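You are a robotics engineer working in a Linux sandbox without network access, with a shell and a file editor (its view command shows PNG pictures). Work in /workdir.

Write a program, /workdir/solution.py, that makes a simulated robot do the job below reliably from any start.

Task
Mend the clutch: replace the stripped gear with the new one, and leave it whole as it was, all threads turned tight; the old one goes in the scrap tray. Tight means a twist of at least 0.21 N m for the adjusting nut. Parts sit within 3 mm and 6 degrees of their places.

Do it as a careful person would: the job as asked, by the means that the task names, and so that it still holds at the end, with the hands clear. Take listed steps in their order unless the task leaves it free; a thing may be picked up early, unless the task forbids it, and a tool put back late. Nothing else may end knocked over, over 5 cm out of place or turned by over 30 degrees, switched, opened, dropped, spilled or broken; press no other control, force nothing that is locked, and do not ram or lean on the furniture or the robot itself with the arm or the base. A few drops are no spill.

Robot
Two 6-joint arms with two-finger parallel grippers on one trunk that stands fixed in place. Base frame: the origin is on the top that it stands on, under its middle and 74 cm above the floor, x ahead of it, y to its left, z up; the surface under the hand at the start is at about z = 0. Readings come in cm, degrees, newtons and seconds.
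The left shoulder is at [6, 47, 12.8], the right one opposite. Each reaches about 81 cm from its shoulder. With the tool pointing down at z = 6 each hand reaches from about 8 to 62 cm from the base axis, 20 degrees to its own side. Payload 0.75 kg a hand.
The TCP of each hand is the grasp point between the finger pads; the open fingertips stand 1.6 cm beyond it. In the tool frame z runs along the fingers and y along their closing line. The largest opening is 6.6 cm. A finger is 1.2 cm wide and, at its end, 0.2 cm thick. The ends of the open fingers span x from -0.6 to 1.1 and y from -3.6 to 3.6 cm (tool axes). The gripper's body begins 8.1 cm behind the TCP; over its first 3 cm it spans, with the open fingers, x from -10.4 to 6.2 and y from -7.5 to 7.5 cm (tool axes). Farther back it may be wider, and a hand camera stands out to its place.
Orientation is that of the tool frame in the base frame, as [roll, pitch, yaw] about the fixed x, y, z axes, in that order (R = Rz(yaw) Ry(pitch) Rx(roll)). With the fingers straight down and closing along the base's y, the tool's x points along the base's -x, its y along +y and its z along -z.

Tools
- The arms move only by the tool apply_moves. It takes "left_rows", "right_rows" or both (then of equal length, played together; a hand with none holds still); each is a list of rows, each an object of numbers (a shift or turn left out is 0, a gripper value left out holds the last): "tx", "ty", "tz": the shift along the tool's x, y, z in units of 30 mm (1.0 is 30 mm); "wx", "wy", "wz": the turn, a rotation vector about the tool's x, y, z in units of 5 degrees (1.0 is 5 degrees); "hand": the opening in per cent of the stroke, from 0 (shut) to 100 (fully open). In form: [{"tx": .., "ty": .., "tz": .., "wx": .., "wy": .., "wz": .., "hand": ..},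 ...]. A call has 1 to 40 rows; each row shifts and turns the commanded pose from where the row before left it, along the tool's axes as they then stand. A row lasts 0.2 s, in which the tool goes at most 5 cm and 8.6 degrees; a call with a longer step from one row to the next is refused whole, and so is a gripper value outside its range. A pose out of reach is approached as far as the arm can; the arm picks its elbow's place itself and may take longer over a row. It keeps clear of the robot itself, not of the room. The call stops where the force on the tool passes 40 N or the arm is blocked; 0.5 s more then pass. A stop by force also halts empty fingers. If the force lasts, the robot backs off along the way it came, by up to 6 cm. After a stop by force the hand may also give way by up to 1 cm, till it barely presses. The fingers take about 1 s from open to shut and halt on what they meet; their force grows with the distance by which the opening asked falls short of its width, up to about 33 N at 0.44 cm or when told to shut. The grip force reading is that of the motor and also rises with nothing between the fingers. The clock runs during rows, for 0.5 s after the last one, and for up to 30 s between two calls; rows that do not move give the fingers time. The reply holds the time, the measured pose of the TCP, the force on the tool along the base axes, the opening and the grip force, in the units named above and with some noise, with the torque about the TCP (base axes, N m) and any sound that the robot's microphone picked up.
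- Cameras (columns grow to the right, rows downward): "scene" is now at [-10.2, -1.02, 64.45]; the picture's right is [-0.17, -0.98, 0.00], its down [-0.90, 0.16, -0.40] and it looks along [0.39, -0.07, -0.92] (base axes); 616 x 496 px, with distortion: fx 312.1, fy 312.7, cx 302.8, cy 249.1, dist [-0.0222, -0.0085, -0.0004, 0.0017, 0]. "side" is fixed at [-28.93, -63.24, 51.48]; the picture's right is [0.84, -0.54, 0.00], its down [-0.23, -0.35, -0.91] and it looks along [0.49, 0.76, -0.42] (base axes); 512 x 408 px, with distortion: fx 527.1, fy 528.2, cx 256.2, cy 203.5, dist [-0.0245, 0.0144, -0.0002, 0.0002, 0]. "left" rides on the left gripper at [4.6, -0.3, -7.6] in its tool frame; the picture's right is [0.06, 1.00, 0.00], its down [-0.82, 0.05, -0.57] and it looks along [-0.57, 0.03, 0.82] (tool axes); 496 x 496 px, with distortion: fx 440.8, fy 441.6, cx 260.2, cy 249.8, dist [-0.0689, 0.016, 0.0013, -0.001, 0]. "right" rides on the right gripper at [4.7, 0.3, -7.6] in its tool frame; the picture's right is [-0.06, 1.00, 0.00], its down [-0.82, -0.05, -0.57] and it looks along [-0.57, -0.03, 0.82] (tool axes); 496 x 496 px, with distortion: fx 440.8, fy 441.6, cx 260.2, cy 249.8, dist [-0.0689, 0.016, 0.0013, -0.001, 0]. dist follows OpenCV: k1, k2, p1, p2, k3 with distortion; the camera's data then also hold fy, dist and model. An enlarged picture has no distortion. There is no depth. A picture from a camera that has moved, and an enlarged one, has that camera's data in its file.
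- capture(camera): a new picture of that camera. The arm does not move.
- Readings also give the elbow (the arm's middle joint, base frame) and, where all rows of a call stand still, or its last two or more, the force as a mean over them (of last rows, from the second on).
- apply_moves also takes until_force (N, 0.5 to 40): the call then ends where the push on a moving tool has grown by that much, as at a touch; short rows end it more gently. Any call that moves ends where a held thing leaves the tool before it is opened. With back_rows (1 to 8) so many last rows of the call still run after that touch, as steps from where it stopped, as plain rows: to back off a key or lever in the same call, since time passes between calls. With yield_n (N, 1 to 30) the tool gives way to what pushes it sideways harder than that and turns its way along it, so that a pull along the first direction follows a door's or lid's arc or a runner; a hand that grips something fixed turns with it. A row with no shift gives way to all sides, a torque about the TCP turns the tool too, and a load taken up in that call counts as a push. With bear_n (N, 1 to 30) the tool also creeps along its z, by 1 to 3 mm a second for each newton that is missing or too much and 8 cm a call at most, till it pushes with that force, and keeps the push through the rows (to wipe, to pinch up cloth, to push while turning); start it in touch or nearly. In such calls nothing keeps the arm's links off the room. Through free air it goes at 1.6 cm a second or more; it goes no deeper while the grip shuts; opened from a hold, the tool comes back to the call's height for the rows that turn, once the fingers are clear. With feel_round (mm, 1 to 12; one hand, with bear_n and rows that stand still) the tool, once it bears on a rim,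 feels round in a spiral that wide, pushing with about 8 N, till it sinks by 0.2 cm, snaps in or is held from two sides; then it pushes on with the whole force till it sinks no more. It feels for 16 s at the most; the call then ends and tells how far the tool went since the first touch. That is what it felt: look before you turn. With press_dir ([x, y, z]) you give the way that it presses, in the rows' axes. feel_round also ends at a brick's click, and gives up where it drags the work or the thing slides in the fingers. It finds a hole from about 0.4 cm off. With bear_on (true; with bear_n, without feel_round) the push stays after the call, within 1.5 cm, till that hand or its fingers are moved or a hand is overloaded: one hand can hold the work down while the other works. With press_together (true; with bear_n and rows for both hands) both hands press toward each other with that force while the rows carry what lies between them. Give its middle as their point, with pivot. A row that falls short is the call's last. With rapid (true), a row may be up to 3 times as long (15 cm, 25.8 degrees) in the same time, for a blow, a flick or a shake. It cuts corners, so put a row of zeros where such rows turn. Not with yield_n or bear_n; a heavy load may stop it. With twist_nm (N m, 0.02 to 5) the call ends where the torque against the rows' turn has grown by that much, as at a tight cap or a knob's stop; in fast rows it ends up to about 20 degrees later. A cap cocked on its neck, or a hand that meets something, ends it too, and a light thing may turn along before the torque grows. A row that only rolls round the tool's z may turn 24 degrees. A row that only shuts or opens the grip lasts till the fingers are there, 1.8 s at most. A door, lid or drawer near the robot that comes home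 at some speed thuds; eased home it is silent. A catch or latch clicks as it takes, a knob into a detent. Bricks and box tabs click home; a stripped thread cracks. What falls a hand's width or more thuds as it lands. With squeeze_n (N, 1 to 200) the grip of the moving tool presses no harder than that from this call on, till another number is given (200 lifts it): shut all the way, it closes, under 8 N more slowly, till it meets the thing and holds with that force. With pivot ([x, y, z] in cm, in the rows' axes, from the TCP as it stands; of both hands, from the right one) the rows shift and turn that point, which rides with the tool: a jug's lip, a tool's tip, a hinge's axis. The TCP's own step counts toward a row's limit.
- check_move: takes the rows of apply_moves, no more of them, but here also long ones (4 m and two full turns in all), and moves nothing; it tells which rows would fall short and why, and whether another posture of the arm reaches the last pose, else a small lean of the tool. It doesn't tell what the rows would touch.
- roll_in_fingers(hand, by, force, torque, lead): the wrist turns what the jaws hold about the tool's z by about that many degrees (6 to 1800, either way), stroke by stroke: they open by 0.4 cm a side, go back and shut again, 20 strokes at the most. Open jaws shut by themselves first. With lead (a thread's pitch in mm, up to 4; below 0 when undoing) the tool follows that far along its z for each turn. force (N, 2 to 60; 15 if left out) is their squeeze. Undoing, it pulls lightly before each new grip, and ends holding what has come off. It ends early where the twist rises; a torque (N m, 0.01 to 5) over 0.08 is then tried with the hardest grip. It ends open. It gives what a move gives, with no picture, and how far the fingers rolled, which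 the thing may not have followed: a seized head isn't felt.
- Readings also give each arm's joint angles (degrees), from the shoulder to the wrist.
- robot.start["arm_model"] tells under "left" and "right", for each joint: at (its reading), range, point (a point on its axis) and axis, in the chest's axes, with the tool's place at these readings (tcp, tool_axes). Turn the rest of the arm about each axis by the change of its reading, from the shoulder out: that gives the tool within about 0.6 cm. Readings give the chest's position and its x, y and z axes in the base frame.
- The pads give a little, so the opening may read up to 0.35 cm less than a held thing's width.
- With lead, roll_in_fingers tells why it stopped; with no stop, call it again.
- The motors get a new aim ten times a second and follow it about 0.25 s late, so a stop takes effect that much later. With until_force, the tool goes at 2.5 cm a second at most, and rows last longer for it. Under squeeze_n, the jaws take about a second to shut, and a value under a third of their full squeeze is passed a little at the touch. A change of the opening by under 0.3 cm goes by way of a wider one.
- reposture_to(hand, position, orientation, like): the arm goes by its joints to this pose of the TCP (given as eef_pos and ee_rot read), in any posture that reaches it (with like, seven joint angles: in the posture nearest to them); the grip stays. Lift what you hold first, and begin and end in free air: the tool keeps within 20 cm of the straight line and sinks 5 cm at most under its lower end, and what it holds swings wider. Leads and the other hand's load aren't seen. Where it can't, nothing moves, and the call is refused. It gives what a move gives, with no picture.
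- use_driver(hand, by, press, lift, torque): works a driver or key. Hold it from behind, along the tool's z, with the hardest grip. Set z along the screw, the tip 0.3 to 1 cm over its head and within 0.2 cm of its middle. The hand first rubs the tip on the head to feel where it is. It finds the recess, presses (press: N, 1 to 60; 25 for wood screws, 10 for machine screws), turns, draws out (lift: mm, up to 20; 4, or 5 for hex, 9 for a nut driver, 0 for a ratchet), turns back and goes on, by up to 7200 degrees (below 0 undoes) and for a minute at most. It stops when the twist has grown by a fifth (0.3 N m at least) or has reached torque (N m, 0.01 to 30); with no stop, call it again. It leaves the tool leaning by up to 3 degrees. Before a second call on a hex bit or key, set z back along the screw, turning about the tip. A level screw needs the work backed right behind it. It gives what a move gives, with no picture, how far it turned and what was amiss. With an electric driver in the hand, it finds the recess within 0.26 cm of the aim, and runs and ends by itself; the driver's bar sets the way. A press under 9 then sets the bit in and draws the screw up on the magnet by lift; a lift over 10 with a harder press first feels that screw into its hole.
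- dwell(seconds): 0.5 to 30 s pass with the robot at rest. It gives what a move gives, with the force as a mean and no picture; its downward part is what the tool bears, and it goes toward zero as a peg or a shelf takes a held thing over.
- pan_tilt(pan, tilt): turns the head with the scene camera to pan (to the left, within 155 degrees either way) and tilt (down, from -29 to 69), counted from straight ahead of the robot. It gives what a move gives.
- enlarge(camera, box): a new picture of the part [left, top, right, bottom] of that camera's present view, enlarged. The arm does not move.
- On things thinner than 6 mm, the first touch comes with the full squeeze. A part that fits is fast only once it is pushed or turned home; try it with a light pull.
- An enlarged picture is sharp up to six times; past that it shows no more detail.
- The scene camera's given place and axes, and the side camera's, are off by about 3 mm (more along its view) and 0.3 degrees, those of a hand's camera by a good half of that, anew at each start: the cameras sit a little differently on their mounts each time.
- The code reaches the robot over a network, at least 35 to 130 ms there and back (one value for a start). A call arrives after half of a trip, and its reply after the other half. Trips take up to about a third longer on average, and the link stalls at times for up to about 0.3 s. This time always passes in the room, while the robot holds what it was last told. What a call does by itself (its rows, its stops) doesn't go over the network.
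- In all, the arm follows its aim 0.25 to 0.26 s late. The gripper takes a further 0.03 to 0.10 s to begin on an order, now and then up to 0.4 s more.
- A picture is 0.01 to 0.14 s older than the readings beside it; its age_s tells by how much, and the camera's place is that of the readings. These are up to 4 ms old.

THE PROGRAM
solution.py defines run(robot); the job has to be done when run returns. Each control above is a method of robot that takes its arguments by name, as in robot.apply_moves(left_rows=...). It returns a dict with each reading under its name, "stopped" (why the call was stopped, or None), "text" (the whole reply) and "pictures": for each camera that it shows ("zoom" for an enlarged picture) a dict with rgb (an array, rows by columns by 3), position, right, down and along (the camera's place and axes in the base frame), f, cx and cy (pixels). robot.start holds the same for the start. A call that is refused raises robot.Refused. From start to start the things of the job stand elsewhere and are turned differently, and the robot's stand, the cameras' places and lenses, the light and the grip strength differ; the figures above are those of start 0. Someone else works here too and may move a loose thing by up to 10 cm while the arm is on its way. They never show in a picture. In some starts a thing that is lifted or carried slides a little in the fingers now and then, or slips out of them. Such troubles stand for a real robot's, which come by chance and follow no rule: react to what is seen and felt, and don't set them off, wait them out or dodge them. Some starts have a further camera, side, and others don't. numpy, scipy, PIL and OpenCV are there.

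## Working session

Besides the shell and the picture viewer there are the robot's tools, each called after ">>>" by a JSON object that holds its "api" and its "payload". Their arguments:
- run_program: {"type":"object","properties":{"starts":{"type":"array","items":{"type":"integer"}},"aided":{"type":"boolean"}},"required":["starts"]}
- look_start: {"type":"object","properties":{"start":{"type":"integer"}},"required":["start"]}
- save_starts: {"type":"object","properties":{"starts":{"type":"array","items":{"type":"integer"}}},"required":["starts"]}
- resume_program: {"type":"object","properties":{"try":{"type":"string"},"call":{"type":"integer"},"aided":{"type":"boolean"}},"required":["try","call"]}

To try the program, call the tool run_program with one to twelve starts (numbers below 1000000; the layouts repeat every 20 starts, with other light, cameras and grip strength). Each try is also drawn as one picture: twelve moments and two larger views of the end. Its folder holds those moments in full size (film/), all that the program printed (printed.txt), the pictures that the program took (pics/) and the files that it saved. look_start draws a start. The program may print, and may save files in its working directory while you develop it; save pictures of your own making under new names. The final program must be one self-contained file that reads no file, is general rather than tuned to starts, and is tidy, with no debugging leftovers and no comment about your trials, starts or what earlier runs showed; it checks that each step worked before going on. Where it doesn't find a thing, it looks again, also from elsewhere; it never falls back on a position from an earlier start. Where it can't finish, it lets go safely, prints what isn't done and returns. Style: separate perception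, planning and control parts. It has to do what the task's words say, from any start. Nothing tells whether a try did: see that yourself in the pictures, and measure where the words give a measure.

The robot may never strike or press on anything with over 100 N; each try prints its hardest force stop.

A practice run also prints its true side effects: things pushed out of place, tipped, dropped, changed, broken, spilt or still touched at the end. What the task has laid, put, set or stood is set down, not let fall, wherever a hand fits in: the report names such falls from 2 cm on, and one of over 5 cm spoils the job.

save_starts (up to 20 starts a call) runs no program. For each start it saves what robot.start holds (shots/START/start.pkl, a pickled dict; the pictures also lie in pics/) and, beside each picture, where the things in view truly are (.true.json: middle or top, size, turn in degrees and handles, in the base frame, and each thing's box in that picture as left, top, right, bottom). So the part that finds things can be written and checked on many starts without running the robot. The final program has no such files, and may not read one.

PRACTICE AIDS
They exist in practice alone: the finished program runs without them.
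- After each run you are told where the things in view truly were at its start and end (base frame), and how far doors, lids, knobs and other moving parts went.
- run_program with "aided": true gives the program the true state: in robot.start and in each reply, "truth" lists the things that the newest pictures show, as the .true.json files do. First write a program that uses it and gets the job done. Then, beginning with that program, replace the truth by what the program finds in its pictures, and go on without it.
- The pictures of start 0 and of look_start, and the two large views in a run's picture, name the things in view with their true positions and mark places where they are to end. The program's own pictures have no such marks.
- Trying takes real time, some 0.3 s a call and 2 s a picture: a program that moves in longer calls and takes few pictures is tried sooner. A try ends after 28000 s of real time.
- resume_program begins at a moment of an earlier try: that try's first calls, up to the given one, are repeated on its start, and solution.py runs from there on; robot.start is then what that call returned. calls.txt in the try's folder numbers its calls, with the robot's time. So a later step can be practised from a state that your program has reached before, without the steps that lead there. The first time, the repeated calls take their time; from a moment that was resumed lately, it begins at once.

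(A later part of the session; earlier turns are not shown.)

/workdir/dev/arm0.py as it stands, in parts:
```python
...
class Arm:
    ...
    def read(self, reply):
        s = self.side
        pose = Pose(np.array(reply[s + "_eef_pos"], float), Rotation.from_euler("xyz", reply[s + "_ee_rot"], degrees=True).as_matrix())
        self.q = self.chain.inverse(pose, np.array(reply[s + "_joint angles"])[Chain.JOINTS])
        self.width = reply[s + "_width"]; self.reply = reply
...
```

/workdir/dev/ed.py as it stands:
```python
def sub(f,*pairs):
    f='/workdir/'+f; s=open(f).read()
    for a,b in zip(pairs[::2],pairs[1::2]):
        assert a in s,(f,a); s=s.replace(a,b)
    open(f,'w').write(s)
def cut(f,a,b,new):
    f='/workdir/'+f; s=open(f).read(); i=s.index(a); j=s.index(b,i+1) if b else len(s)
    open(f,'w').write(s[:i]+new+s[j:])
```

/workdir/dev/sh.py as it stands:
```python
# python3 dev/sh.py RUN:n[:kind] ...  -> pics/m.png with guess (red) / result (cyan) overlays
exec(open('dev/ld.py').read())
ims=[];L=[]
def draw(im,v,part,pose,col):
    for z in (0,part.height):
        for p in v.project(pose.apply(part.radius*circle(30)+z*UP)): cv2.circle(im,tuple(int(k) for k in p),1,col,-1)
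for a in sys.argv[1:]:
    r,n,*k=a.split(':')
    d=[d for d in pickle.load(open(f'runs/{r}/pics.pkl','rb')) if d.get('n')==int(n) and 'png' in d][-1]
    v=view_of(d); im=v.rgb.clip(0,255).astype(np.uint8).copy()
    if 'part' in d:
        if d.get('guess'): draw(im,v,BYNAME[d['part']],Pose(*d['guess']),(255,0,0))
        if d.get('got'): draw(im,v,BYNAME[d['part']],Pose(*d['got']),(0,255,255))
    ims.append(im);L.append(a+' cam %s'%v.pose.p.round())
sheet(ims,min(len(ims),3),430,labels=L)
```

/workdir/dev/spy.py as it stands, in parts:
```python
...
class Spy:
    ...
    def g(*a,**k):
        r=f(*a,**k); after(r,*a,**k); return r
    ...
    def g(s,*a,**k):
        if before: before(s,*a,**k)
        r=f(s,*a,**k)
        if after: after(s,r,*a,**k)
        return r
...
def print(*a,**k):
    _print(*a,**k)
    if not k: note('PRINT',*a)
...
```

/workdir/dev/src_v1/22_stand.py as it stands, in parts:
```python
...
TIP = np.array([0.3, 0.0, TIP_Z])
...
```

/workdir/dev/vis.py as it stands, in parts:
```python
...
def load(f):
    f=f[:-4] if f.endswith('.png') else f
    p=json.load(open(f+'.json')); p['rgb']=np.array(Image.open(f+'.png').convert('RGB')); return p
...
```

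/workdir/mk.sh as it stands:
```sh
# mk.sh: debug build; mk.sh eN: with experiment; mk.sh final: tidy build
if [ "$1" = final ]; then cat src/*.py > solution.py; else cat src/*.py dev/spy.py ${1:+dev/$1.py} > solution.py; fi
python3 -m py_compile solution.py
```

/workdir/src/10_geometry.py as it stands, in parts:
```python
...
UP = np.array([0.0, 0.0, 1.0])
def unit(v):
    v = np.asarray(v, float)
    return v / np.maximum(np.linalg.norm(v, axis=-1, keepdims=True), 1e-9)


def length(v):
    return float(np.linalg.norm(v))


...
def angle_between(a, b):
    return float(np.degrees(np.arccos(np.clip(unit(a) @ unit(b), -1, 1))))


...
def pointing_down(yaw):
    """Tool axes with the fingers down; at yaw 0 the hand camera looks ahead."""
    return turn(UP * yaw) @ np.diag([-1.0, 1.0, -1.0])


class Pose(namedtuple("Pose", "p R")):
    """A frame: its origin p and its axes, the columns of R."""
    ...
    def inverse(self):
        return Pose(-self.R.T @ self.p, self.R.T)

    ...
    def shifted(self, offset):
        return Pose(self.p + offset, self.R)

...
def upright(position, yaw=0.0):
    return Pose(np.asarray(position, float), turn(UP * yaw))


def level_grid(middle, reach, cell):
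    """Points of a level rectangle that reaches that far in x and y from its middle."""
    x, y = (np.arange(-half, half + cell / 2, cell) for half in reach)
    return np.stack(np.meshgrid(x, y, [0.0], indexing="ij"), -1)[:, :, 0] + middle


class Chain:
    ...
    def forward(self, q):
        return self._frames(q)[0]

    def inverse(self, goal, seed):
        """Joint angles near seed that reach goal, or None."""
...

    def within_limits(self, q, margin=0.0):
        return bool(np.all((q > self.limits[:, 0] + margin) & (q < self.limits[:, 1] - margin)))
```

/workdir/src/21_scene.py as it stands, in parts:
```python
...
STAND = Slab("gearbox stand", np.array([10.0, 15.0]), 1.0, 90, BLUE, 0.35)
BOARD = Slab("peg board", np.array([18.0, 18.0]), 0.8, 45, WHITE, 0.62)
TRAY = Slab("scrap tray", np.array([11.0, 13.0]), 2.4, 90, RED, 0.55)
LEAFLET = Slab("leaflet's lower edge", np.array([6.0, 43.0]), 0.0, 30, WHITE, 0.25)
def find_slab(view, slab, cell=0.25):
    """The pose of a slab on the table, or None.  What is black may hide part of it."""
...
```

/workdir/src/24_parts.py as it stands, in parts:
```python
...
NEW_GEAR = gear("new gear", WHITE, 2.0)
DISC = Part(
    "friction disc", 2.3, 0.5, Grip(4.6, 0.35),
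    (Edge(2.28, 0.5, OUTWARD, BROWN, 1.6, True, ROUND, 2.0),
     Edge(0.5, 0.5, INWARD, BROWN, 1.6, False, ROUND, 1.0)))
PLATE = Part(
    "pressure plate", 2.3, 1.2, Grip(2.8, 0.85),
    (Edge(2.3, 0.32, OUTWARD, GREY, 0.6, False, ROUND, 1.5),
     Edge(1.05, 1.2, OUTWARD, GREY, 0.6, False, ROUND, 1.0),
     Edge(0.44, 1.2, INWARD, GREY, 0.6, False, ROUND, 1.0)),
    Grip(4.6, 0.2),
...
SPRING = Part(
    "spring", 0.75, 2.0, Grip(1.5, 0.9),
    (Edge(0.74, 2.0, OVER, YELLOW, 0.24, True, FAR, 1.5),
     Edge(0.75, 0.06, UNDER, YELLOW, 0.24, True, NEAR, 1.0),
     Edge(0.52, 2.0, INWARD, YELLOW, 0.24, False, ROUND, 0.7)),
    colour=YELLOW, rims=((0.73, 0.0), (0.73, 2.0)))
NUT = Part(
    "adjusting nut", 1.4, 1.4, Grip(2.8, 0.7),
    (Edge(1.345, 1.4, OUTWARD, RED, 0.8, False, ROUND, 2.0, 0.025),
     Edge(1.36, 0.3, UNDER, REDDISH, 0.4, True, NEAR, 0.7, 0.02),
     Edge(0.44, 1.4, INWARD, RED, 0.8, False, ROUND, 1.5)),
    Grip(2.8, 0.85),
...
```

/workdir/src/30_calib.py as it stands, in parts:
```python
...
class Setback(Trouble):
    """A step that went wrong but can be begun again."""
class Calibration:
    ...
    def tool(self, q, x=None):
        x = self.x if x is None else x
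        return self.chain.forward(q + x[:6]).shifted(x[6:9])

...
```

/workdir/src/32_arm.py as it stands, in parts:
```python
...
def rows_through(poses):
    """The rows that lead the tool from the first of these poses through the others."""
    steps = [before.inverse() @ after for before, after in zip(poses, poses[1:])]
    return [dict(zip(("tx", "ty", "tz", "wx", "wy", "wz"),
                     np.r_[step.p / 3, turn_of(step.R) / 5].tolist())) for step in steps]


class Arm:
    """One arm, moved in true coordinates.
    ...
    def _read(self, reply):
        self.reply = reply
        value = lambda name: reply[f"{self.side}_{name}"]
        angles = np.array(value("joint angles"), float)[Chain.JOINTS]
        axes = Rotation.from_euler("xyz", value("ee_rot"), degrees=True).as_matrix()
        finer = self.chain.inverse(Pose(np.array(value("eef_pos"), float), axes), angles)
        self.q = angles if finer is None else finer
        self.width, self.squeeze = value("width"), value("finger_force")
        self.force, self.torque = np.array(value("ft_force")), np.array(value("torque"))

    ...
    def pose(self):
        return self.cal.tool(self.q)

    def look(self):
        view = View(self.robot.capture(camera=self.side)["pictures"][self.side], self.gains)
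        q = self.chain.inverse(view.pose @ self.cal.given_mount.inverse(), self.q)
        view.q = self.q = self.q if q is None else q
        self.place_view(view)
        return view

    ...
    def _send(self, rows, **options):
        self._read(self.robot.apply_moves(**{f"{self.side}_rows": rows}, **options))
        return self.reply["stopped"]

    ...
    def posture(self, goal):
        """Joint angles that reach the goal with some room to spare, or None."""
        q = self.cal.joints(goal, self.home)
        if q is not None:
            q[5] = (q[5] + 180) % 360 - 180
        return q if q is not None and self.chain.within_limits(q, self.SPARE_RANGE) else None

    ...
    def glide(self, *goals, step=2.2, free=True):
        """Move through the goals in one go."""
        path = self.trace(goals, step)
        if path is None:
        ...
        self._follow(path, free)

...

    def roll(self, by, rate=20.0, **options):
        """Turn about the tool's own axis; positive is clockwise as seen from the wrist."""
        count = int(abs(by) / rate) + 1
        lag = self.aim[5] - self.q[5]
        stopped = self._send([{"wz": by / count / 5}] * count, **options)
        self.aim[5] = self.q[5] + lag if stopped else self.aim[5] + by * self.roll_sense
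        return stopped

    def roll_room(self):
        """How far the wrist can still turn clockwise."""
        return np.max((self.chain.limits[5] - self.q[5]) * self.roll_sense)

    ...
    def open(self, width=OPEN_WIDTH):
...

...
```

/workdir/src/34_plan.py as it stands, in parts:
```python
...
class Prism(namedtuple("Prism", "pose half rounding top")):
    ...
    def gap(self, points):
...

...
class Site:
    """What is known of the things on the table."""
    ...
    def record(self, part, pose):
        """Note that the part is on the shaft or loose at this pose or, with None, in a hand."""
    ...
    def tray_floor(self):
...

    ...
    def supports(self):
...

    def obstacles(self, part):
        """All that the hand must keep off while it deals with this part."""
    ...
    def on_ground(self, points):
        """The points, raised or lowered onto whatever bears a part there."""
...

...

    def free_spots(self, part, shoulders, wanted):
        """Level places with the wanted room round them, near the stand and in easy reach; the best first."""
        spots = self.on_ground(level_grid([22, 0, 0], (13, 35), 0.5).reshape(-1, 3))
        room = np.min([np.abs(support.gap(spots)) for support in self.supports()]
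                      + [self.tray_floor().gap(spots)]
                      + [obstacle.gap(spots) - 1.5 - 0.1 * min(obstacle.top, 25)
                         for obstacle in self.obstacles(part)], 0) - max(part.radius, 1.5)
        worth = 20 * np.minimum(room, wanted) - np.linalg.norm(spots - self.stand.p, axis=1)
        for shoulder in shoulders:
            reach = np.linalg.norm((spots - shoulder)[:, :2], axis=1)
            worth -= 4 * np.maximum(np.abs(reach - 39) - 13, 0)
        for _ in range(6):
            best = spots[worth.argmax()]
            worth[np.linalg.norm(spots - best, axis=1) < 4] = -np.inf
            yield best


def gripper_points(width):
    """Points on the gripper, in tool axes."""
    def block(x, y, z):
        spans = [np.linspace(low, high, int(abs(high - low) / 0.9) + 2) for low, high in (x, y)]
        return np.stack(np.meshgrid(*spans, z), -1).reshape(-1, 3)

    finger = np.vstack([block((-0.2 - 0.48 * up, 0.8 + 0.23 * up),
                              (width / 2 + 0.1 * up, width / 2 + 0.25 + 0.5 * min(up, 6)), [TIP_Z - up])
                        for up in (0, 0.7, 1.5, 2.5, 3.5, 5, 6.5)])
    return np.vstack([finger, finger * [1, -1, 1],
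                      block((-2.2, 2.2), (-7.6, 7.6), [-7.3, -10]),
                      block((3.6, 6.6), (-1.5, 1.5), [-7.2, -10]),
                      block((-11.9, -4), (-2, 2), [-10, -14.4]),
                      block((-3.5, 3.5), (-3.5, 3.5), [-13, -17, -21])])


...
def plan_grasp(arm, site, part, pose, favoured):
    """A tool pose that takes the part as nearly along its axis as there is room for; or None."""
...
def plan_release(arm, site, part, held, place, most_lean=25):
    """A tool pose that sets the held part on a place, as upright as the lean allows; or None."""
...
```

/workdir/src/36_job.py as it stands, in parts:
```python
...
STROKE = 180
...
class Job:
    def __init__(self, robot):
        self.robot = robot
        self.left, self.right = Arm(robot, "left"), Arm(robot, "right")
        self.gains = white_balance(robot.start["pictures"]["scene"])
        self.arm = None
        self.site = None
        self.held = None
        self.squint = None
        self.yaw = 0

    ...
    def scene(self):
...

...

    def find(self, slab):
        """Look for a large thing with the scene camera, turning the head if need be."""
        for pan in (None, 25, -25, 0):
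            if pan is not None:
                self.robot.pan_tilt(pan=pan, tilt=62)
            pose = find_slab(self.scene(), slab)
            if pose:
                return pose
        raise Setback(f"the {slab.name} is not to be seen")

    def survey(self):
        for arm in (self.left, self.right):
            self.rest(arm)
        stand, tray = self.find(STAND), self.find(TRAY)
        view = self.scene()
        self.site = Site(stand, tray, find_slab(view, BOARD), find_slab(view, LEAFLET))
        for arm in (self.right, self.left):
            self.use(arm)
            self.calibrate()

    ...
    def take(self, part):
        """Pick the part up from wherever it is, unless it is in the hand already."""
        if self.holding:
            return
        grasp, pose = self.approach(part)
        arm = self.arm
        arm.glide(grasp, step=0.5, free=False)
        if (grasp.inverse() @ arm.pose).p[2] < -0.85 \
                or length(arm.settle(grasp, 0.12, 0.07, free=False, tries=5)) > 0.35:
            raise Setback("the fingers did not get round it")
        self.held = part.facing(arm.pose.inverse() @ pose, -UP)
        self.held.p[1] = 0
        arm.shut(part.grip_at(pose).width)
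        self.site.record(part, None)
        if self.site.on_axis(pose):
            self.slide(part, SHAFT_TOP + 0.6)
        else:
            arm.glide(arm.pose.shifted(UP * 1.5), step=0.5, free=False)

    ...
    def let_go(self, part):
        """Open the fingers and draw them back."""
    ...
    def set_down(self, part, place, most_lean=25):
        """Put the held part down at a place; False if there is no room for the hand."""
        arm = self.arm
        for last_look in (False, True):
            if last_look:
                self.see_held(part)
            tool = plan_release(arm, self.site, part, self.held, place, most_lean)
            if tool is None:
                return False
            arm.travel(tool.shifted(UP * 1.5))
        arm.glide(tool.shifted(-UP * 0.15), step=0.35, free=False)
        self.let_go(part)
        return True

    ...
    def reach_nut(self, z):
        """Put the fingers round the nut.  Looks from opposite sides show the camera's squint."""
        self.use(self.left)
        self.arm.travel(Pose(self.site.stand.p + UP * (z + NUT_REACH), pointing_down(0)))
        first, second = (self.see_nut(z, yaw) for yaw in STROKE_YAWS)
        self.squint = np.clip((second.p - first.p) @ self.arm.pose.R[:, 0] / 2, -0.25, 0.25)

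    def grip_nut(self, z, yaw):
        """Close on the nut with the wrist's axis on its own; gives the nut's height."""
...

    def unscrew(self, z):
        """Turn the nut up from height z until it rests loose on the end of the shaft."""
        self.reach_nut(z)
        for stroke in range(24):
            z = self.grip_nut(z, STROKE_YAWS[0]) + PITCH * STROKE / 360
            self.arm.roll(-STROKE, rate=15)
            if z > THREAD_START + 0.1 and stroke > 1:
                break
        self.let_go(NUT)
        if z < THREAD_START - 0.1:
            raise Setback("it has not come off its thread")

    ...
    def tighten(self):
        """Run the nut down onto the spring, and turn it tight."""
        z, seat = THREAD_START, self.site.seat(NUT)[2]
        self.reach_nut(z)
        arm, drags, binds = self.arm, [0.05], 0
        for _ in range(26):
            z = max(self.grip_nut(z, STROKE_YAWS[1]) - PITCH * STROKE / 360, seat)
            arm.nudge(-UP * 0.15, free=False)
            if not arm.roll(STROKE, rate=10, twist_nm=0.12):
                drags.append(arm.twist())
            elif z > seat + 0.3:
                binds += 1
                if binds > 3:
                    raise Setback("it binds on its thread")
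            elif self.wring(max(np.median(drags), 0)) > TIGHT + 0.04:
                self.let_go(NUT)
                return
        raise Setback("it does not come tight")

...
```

```bash
cd /workdir && python3 - <<'E'
exec(open('dev/ed.py').read())
cut('src/32_arm.py','    def roll(self','    def roll_room','''    def roll(self, by, rate=20.0, drift=np.zeros(3), **options):
        """Turn about the tool's own axis; positive is clockwise as seen from the wrist."""
        start, wrist = self.chain.forward(self.aim), self.q[5]

        def after(angle):
            return start.shifted(drift * abs(angle) / max(abs(by), 1)) @ upright([0, 0, 0], angle)

        angles = np.linspace(0, by, int(abs(by) / rate) + 2)
        stopped = self._send(rows_through([after(angle) for angle in angles]), **options)
        turned = (self.q[5] - wrist) * self.roll_sense if stopped else by
        self.aim[5] += turned * self.roll_sense
        self.aim = self.chain.nearest(after(turned), self.aim)
        return stopped

''')
sub('src/32_arm.py','''        finer = self.chain.inverse(Pose(np.array(value("eef_pos"), float), axes), angles)
        self.q = angles if finer is None else finer
''','''        self.q = self.chain.nearest(Pose(np.array(value("eef_pos"), float), axes), angles)
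''','''        q = self.chain.inverse(view.pose @ self.cal.given_mount.inverse(), self.q)
        view.q = self.q = self.q if q is None else q
''','''        view.q = self.q = self.chain.nearest(view.pose @ self.cal.given_mount.inverse(), self.q)
''')
sub('src/10_geometry.py','''    def within_limits(''','''    def nearest(self, pose, rough):
        """Rough joint angles, made to fit the pose exactly if they can be."""
        q = self.inverse(pose, rough)
        return rough if q is None else q

    def within_limits(''')
sub('src/36_job.py','''-0.25, 0.25)
''','''-0.25, 0.25)
        self.anchor = (first.p + second.p) * [0.5, 0.5, 0]
''','''        self.squint = None
''','''        self.squint = self.anchor = None
''','''    def unscrew(self, z):''','''    def stroke(self, by, **options):
        """Turn the gripped nut, steering against any creep of the stand."""
        back = self.anchor - self.site.stand.p
        return self.arm.roll(by, drift=unit(back) * min(length(back), 0.35), **options)

    def unscrew(self, z):''','self.arm.roll(-STROKE, rate=15)','self.stroke(-STROKE, rate=15)','arm.roll(STROKE, rate=10','self.stroke(STROKE, rate=10')
cut('src/34_plan.py','    def free_spots(','def gripper_points','''    def free_spots(self, part, shoulders, wanted):
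        """Level places with the wanted room, near the stand but not the robot; the best first."""
        spots = self.on_ground(level_grid([24, 0, 0], (16, 38), 0.5).reshape(-1, 3))
        gaps = [np.abs(support.gap(spots)) for support in self.supports()]
        gaps += [solid.gap(spots) - 1.5 for solid in self.obstacles(part) + [self.tray_floor()]]
        room = np.min(gaps, 0) - max(part.radius, 1.5)
        worth = 20 * np.minimum(room, wanted) - np.linalg.norm(spots - self.stand.p, axis=1)
        for centre, near, far in [(np.zeros(3), 18, 60)] + [(point, 29, 52) for point in shoulders]:
            reach = np.linalg.norm((spots - centre)[:, :2], axis=1)
            worth -= 4 * np.abs(reach - np.clip(reach, near, far))
        for _ in range(6):
            best = spots[worth.argmax()]
            worth[np.linalg.norm(spots - best, axis=1) < 4] = -np.inf
            yield best


''')
E
cat > dev/fake.py <<'E'
exec(open('dev/ld.py').read())
class Fake:
    def __init__(s,n): s.start=pickle.load(open(f'shots/{n}/start.pkl','rb'))
    def check_move(s,**k): return dict(text='')
def layout(n):
    T={}
    for f in glob.glob(f'shots/{n}/pics/*.true.json'):
        J=json.load(open(f))
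        for t in J if isinstance(J,list) else J['things']:
            if 'centre' in t: T[t['name']]=t
    P=lambda k,o=90:upright(np.array(T[k]['centre'])*[1,1,0],T[k]['yaw']+o) if k in T else upright([18,-20,0])
    site=Site(upright(P('adjusting nut').p),P('scrap tray'),P('peg board'),P('clutch leaflet')@upright([-6.6,0,0]))
    site.record(NEW_GEAR,upright(np.array(T['new gear']['centre'])-.7*UP)); r=Fake(n)
    return site,Arm(r,'left'),Arm(r,'right')
E
cat > dev/f9.py <<'E'
exec(open('dev/fake.py').read())
for n in range(20):
    site,L,R=layout(n); out=[]
    for part in (NUT,SPRING,PLATE,DISC):
        site.record(part,None); held=Pose(TIP+UP*(part.grip.z-.3),np.diag([1.,-1,-1])); L.q=L.posture(Pose(site.stand.p+UP*15,pointing_down(0)))
        for k,s in enumerate(site.free_spots(part,[L.shoulder],1.7)):
            t=plan_release(L,site,part,held,s)
            if t: break
        site.record(part,upright(s)); out.append('(%.0f,%.0f)%s y%.0f'%(s[0],s[1],'!'*k,np.degrees(np.arctan2(-t.R[1,0],-t.R[0,0]))))
    G=[plan_grasp(L,site,p,site.loose[p],0) for p in site.loose]
    print(n,site.stand.p[:2],*out,[g and int(angle_between(g.axis,-UP)) for g in G])
E
export OMP_NUM_THREADS=1 OPENBLAS_NUM_THREADS=1; python3 dev/f9.py
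```

```text
0 [14.5  7. ] (23,13) y-0 (12,18) y-45 (18,-4) y-15 (24,-2) y-45 [0, 0, 0, 0, 0]
1 [19.5 -3. ] (28,0) y-15 (30,6) y-0 (20,16) y-0 (32,21) y-0 [0, 0, 0, 0, 0]
2 [14.5  7. ] (23,6) y30 (23,0) y-30 (28,26) y-75 (18,-4) y-90 [0, 0, 0, 0, 0]
3 [14.5 -3. ] (23,-2) y45 (23,4) y-0 (14,16) y-0 (31,32)! y75 [0, 0, 0, 0, 0]
4 [19.5  2. ] (28,2) y45 (28,8) y45 (10,10) y-0 (20,20) y-0 [0, 0, 0, 0, 0]
5 [19.5  2. ] (28,2) y45 (28,8) y30 (10,10) y-0 (20,20) y-0 [0, 0, 0, 0, 0]
6 [14.5  7. ] (23,2) y-0 (21,18) y-0 (18,-4) y-15 (26,-4) y30 [0, 0, 0, 0, 0]
7 [19.5  2. ] (28,2) y45 (28,8) y-0 (10,10) y-0 (32,25) y-0 [0, 0, 0, 0, 0]
8 [19.5  2. ] (28,2) y45 (28,8) y30 (10,10) y-0 (32,25) y-75 [0, 0, 0, 0, 0]
9 [14.5  7. ] (23,7) y45 (23,0) y-0 (18,-4) y-15 (32,34) y75 [0, 0, 0, 0, 0]
10 [14.5 -3. ] (23,-2) y45 (23,4) y-0 (14,16) y-0 (28,26) y-0 [0, 0, 0, 0, 0]
11 [14.5  2. ] (23,2) y45 (23,8) y-0 (24,-5) y30 (28,22) y-0 [0, 0, 0, 0, 0]
12 [24.5  7. ] (16,8) y15 (33,4) y-60 (16,16) y-0 (18,-4) y-0 [0, 0, 0, 0, 0]
13 [19.5 -3. ] (28,0) y-15 (29,6) y-30 (20,17) y-0 (34,28) y-0 [0, 0, 0, 0, 0]
14 [24.5  7. ] (16,8) y15 (16,15) y-0 (34,16) y-30 (10,16) y-0 [9, 0, 0, 0, 0]
15 [14.5  2. ] (23,2) y45 (23,8) y-0 (24,-5) y30 (28,26) y-0 [0, 0, 0, 0, 0]
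16 [24.5 -3. ] (33,2) y-0 (16,-4) y150 (16,5) y-0 (24,16) y-0 [0, 0, 0, 0, 0]
17 [14.5  7. ] (23,7) y45 (23,0) y-30 (24,14) y-0 (8,18) y75 [9, 0, 0, 0, 0]
18 [14.5  7. ] (23,7) y45 (23,0) y-0 (24,14) y-30 (18,-4) y-45 [9, 0, 0, 0, 0]
19 [14.5  7. ] (23,7) y45 (23,0) y-0 (24,14) y-0 (18,-4) y-45 [9, 0, 0, 0, 0]
```

```bash
cd /workdir && python3 - <<'E'
exec(open('dev/ed.py').read())
sub('src/36_job.py','''free=False)
        self.let_go(part)
        return True
''','''free=False)
        if arm.pose.p[2] > tool.p[2] + 0.6:
            arm.glide(tool.shifted(UP * 3), step=0.8, free=False)
            return False
        self.let_go(part)
        return True
''','False if there is no room for the hand."""','False if something is in the way."""',
'def find(self, slab):','def find(self, slab, needed=True):','''        raise Setback(f"the {slab.name} is not to be seen")
''','''        if needed:
            raise Setback(f"the {slab.name} is not to be seen")
        return None
''','''        stand, tray = self.find(STAND), self.find(TRAY)
        view = self.scene()
        self.site = Site(stand, tray, find_slab(view, BOARD), find_slab(view, LEAFLET))
''','''        self.site = Site(self.find(STAND), self.find(TRAY),
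                         self.find(BOARD, needed=False), self.find(LEAFLET, needed=False))
''')
E
sh mk.sh
```

```text
(no output)
```

>>> {"api": "run_program", "payload": {"starts": [68,25,27,29,30,31], "aided": true}}

```text
start 68: the program ran to its end; ended at 1936 s after 806 calls; force stops 0; side effects: slp nut on the floor; picture: runs/025_start68/film.png
truly, at the start (base frame, cm): new gear middle [24.0, 27.2, 2.4], turned -90.0 degrees; friction disc middle [19.5, 2.0, 7.6], turned -90.0 degrees; pressure plate middle [19.5, 2.0, 8.5], turned -90.0 degrees; clutch spring middle [19.5, 2.0, 10.1], turned -90.0 degrees; adjusting nut middle [19.5, 2.0, 11.8], turned -90.0 degrees; stripped gear middle [19.5, 2.0, 6.7], turned -90.0 degrees; scrap tray top [22.7, -21.5, 0.4], turned -65.0 degrees; clutch leaflet middle [45.1, -1.9, 13.3], turned -86.0 degrees; peg board middle [19.5, 23.0, 1.1], turned -90.0 degrees; gearbox stand middle [19.5, 2.0, 6.1], turned -90.0 degrees; scrap tray middle [22.7, -21.5, 1.4], turned -65.0 degrees
truly, at the end (base frame, cm): new gear middle [24.0, 27.2, 2.4], turned -90.0 degrees; friction disc middle [20.2, 2.8, 7.7], turned -82.0 degrees; pressure plate middle [20.2, 2.8, 8.5], turned -82.0 degrees; clutch spring middle [20.2, 2.7, 10.1], turned -82.0 degrees; adjusting nut middle [-211.8, 22.6, -72.6], turned -14.0 degrees; stripped gear middle [20.2, 2.8, 6.7], turned -82.0 degrees; scrap tray top [22.7, -21.5, 0.4], turned -65.0 degrees; scrap tray middle [22.7, -21.5, 1.4], turned -65.0 degrees; peg board middle [19.5, 23.0, 1.1], turned -90.0 degrees
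adjusting nut: it is not to be found
adjusting nut: it is not to be found
adjusting nut: it is not to be found
adjusting nut: it is not to be found
adjusting nut: it is not to be found
adjusting nut: it is not to be found
adjusting nut: it is not to be found
adjusting nut: it is not to be found
adjusting nut: it is not to be found
adjusting nut: it is not to be found
adjusting nut: it is not to be found
adjusting nut: it is not to be found
Stopped: too many setbacks with the adjusting nut. Not done: take off the adjusting nut, take off the spring, take off the pressure plate, take off the friction disc, scrap the stripped gear, fit the new gear, fit the friction disc, fit the pressure plate, fit the spring, fit and tighten the adjusting nut, check on the stripped gear.

start 25: the program ran to its end; ended at 1190 s after 669 calls; force stops 0; side effects: none; picture: runs/025_start25/film.png
truly, at the start (base frame, cm): new gear middle [24.0, 27.2, 2.4], turned -90.0 degrees; friction disc middle [19.5, 2.0, 7.6], turned -90.0 degrees; pressure plate middle [19.5, 2.0, 8.5], turned -90.0 degrees; clutch spring middle [19.5, 2.0, 10.1], turned -90.0 degrees; adjusting nut middle [19.5, 2.0, 11.8], turned -90.0 degrees; stripped gear middle [19.5, 2.0, 6.7], turned -90.0 degrees; scrap tray top [15.5, -23.3, 0.4], turned -74.0 degrees; peg board middle [19.5, 23.0, 1.1], turned -90.0 degrees; clutch leaflet middle [44.7, 3.0, 13.3], turned -88.0 degrees; gearbox stand middle [19.5, 2.0, 6.1], turned -90.0 degrees; scrap tray middle [15.5, -23.3, 1.4], turned -74.0 degrees
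truly, at the end (base frame, cm): new gear middle [19.5, 2.0, 6.7], turned -91.0 degrees; friction disc middle [19.6, 2.0, 7.6], turned -82.0 degrees; pressure plate middle [19.6, 2.1, 8.5], turned -90.0 degrees; clutch spring middle [19.6, 2.1, 10.1], turned -90.0 degrees; adjusting nut middle [19.5, 2.1, 11.8], turned 106.0 degrees; stripped gear middle [15.1, -23.2, 1.1], turned -90.0 degrees; scrap tray top [15.5, -23.3, 0.4], turned -74.0 degrees; peg board middle [19.5, 23.0, 1.1], turned -90.0 degrees; scrap tray middle [15.5, -23.3, 1.4], turned -74.0 degrees
new gear: the fingers did not get round it
The clutch is mended, its nut is tight and the stripped gear is in the tray.

start 27: the program ran to its end; ended at 1164 s after 649 calls; force stops 0; side effects: none; picture: runs/025_start27/film.png
truly, at the start (base frame, cm): new gear middle [24.0, 27.2, 2.4], turned -90.0 degrees; friction disc middle [19.5, 2.0, 7.6], turned -90.0 degrees; pressure plate middle [19.5, 2.0, 8.5], turned -90.0 degrees; clutch spring middle [19.5, 2.0, 10.1], turned -90.0 degrees; adjusting nut middle [19.5, 2.0, 11.8], turned -90.0 degrees; stripped gear middle [19.5, 2.0, 6.7], turned -90.0 degrees; scrap tray top [22.7, -23.0, 0.4], turned -86.0 degrees; clutch leaflet middle [45.6, -1.9, 13.3], turned -90.0 degrees; gearbox stand middle [19.5, 2.0, 6.1], turned -90.0 degrees; scrap tray middle [22.7, -23.0, 1.4], turned -86.0 degrees; peg board middle [19.5, 23.0, 1.1], turned -90.0 degrees
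truly, at the end (base frame, cm): new gear middle [19.5, 1.9, 6.7], turned -89.0 degrees; friction disc middle [19.5, 2.0, 7.6], turned -119.0 degrees; pressure plate middle [19.5, 1.9, 8.5], turned -87.0 degrees; clutch spring middle [19.4, 1.9, 10.1], turned -91.0 degrees; adjusting nut middle [19.5, 1.9, 11.8], turned -161.0 degrees; stripped gear middle [22.0, -22.8, 1.1], turned -90.0 degrees; scrap tray top [22.7, -23.0, 0.4], turned -86.0 degrees; scrap tray middle [22.7, -23.0, 1.4], turned -86.0 degrees; peg board middle [19.5, 22.9, 1.1], turned -90.0 degrees
The clutch is mended, its nut is tight and the stripped gear is in the tray.

start 29: the program ran to its end; ended at 1147 s after 637 calls; force stops 0; side effects: none; picture: runs/025_start29/film.png
truly, at the start (base frame, cm): new gear middle [17.9, 13.9, 2.1], turned -64.0 degrees; friction disc middle [14.5, 7.0, 7.6], turned -90.0 degrees; pressure plate middle [14.5, 7.0, 8.5], turned -90.0 degrees; clutch spring middle [14.5, 7.0, 10.1], turned -90.0 degrees; adjusting nut middle [14.5, 7.0, 11.8], turned -90.0 degrees; stripped gear middle [14.5, 7.0, 6.7], turned -90.0 degrees; scrap tray top [13.1, -11.2, 0.4], turned -101.0 degrees; clutch leaflet middle [39.9, 6.0, 13.3], turned -88.0 degrees; peg board middle [18.0, 28.8, 1.1], turned -87.0 degrees; gearbox stand middle [14.5, 7.0, 6.1], turned -90.0 degrees
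truly, at the end (base frame, cm): new gear middle [14.4, 7.0, 6.7], turned -78.0 degrees; friction disc middle [14.5, 7.0, 7.6], turned -91.0 degrees; pressure plate middle [14.5, 7.0, 8.5], turned -97.0 degrees; clutch spring middle [14.5, 7.1, 10.1], turned -93.0 degrees; adjusting nut middle [14.5, 7.0, 11.8], turned -54.0 degrees; stripped gear middle [13.3, -11.0, 1.1], turned -90.0 degrees; scrap tray top [13.1, -11.2, 0.4], turned -101.0 degrees; peg board middle [18.0, 28.8, 1.1], turned -87.0 degrees; clutch leaflet middle [39.9, 6.0, 13.3], turned -88.0 degrees
The clutch is mended, its nut is tight and the stripped gear is in the tray.

start 30: the program ran to its end; ended at 1159 s after 653 calls; force stops 0; side effects: none; picture: runs/025_start30/film.png
truly, at the start (base frame, cm): new gear middle [19.0, 22.2, 2.4], turned -90.0 degrees; friction disc middle [14.5, -3.0, 7.6], turned -90.0 degrees; pressure plate middle [14.5, -3.0, 8.5], turned -90.0 degrees; clutch spring middle [14.5, -3.0, 10.1], turned -90.0 degrees; adjusting nut middle [14.5, -3.0, 11.8], turned -90.0 degrees; stripped gear middle [14.5, -3.0, 6.7], turned -90.0 degrees; scrap tray top [13.1, -24.9, 0.4], turned -70.0 degrees; clutch leaflet middle [40.8, -1.4, 13.3], turned -87.0 degrees; scrap tray middle [13.1, -24.9, 1.4], turned -70.0 degrees; gearbox stand middle [14.5, -3.0, 6.1], turned -90.0 degrees; peg board middle [14.5, 18.0, 1.1], turned -90.0 degrees
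truly, at the end (base frame, cm): new gear middle [14.5, -3.1, 6.7], turned -90.0 degrees; friction disc middle [14.5, -3.1, 7.6], turned -90.0 degrees; pressure plate middle [14.4, -3.1, 8.5], turned -87.0 degrees; clutch spring middle [14.5, -3.0, 10.1], turned -90.0 degrees; adjusting nut middle [14.5, -3.0, 11.8], turned 38.0 degrees; stripped gear middle [12.5, -25.0, 1.1], turned -89.0 degrees; scrap tray top [13.1, -24.9, 0.4], turned -70.0 degrees; scrap tray middle [13.1, -24.9, 1.4], turned -70.0 degrees; peg board middle [14.5, 18.0, 1.1], turned -90.0 degrees
The clutch is mended, its nut is tight and the stripped gear is in the tray.

start 31: the program ran to its end; ended at 1181 s after 680 calls; force stops 0; side effects: none; picture: runs/025_start31/film.png
truly, at the start (base frame, cm): new gear middle [19.0, 27.2, 2.4], turned -90.0 degrees; friction disc middle [14.5, 2.0, 7.6], turned -90.0 degrees; pressure plate middle [14.5, 2.0, 8.5], turned -90.0 degrees; clutch spring middle [14.5, 2.0, 10.1], turned -90.0 degrees; adjusting nut middle [14.5, 2.0, 11.8], turned -90.0 degrees; stripped gear middle [14.5, 2.0, 6.7], turned -90.0 degrees; scrap tray top [10.6, -21.6, 0.4], turned -69.0 degrees; clutch leaflet middle [39.6, -5.9, 13.3], turned -94.0 degrees; peg board middle [14.5, 23.0, 1.1], turned -90.0 degrees; gearbox stand middle [14.5, 2.0, 6.1], turned -90.0 degrees; scrap tray middle [10.6, -21.6, 1.4], turned -69.0 degrees
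truly, at the end (base frame, cm): new gear middle [14.5, 2.0, 6.7], turned -90.0 degrees; friction disc middle [14.5, 2.0, 7.6], turned 103.0 degrees; pressure plate middle [14.5, 2.0, 8.5], turned -89.0 degrees; clutch spring middle [14.4, 2.0, 10.1], turned -118.0 degrees; adjusting nut middle [14.5, 2.0, 11.8], turned -141.0 degrees; stripped gear middle [10.1, -21.0, 1.1], turned -88.0 degrees; scrap tray top [10.6, -21.6, 0.4], turned -69.0 degrees; peg board middle [14.5, 22.9, 1.1], turned -90.0 degrees; scrap tray middle [10.6, -21.6, 1.4], turned -69.0 degrees; clutch leaflet middle [39.6, -5.9, 13.3], turned -94.0 degrees
friction disc: it slipped out of the fingers
The clutch is mended, its nut is tight and the stripped gear is in the tray.
```

```bash
cd /workdir && ls && wc -l src/* && cat lg.sh mk.sh
```

```text
__pycache__
dev
lg.sh
mk.sh
mont.py
pics
runs
shots
solution.py
src
start0
   14 src/00_head.py
  129 src/10_geometry.py
  123 src/20_view.py
   57 src/21_scene.py
  134 src/22_stand.py
  238 src/24_parts.py
   63 src/30_calib.py
  217 src/32_arm.py
  231 src/34_plan.py
  462 src/36_job.py
 1668 total
# lg.sh RUN [from [to]] [grep]
awk -v a=${2:-0} -v b=${3:-99999} '/CRASH/{print; exit} $1>=a && $1<=b {print}' runs/$1/log.txt | sed -E 's/ +/ /g; s/array|np.float64//g; s/adjusting |friction |pressure |see_//g; s/\[ /[/g; s/ \]/]/g' | grep -E "${4:-.}" | cut -c1-165
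# mk.sh: debug build; mk.sh eN: with experiment; mk.sh final: tidy build
if [ "$1" = final ]; then cat src/*.py > solution.py; else cat src/*.py dev/spy.py ${1:+dev/$1.py} > solution.py; fi
python3 -m py_compile solution.py
```

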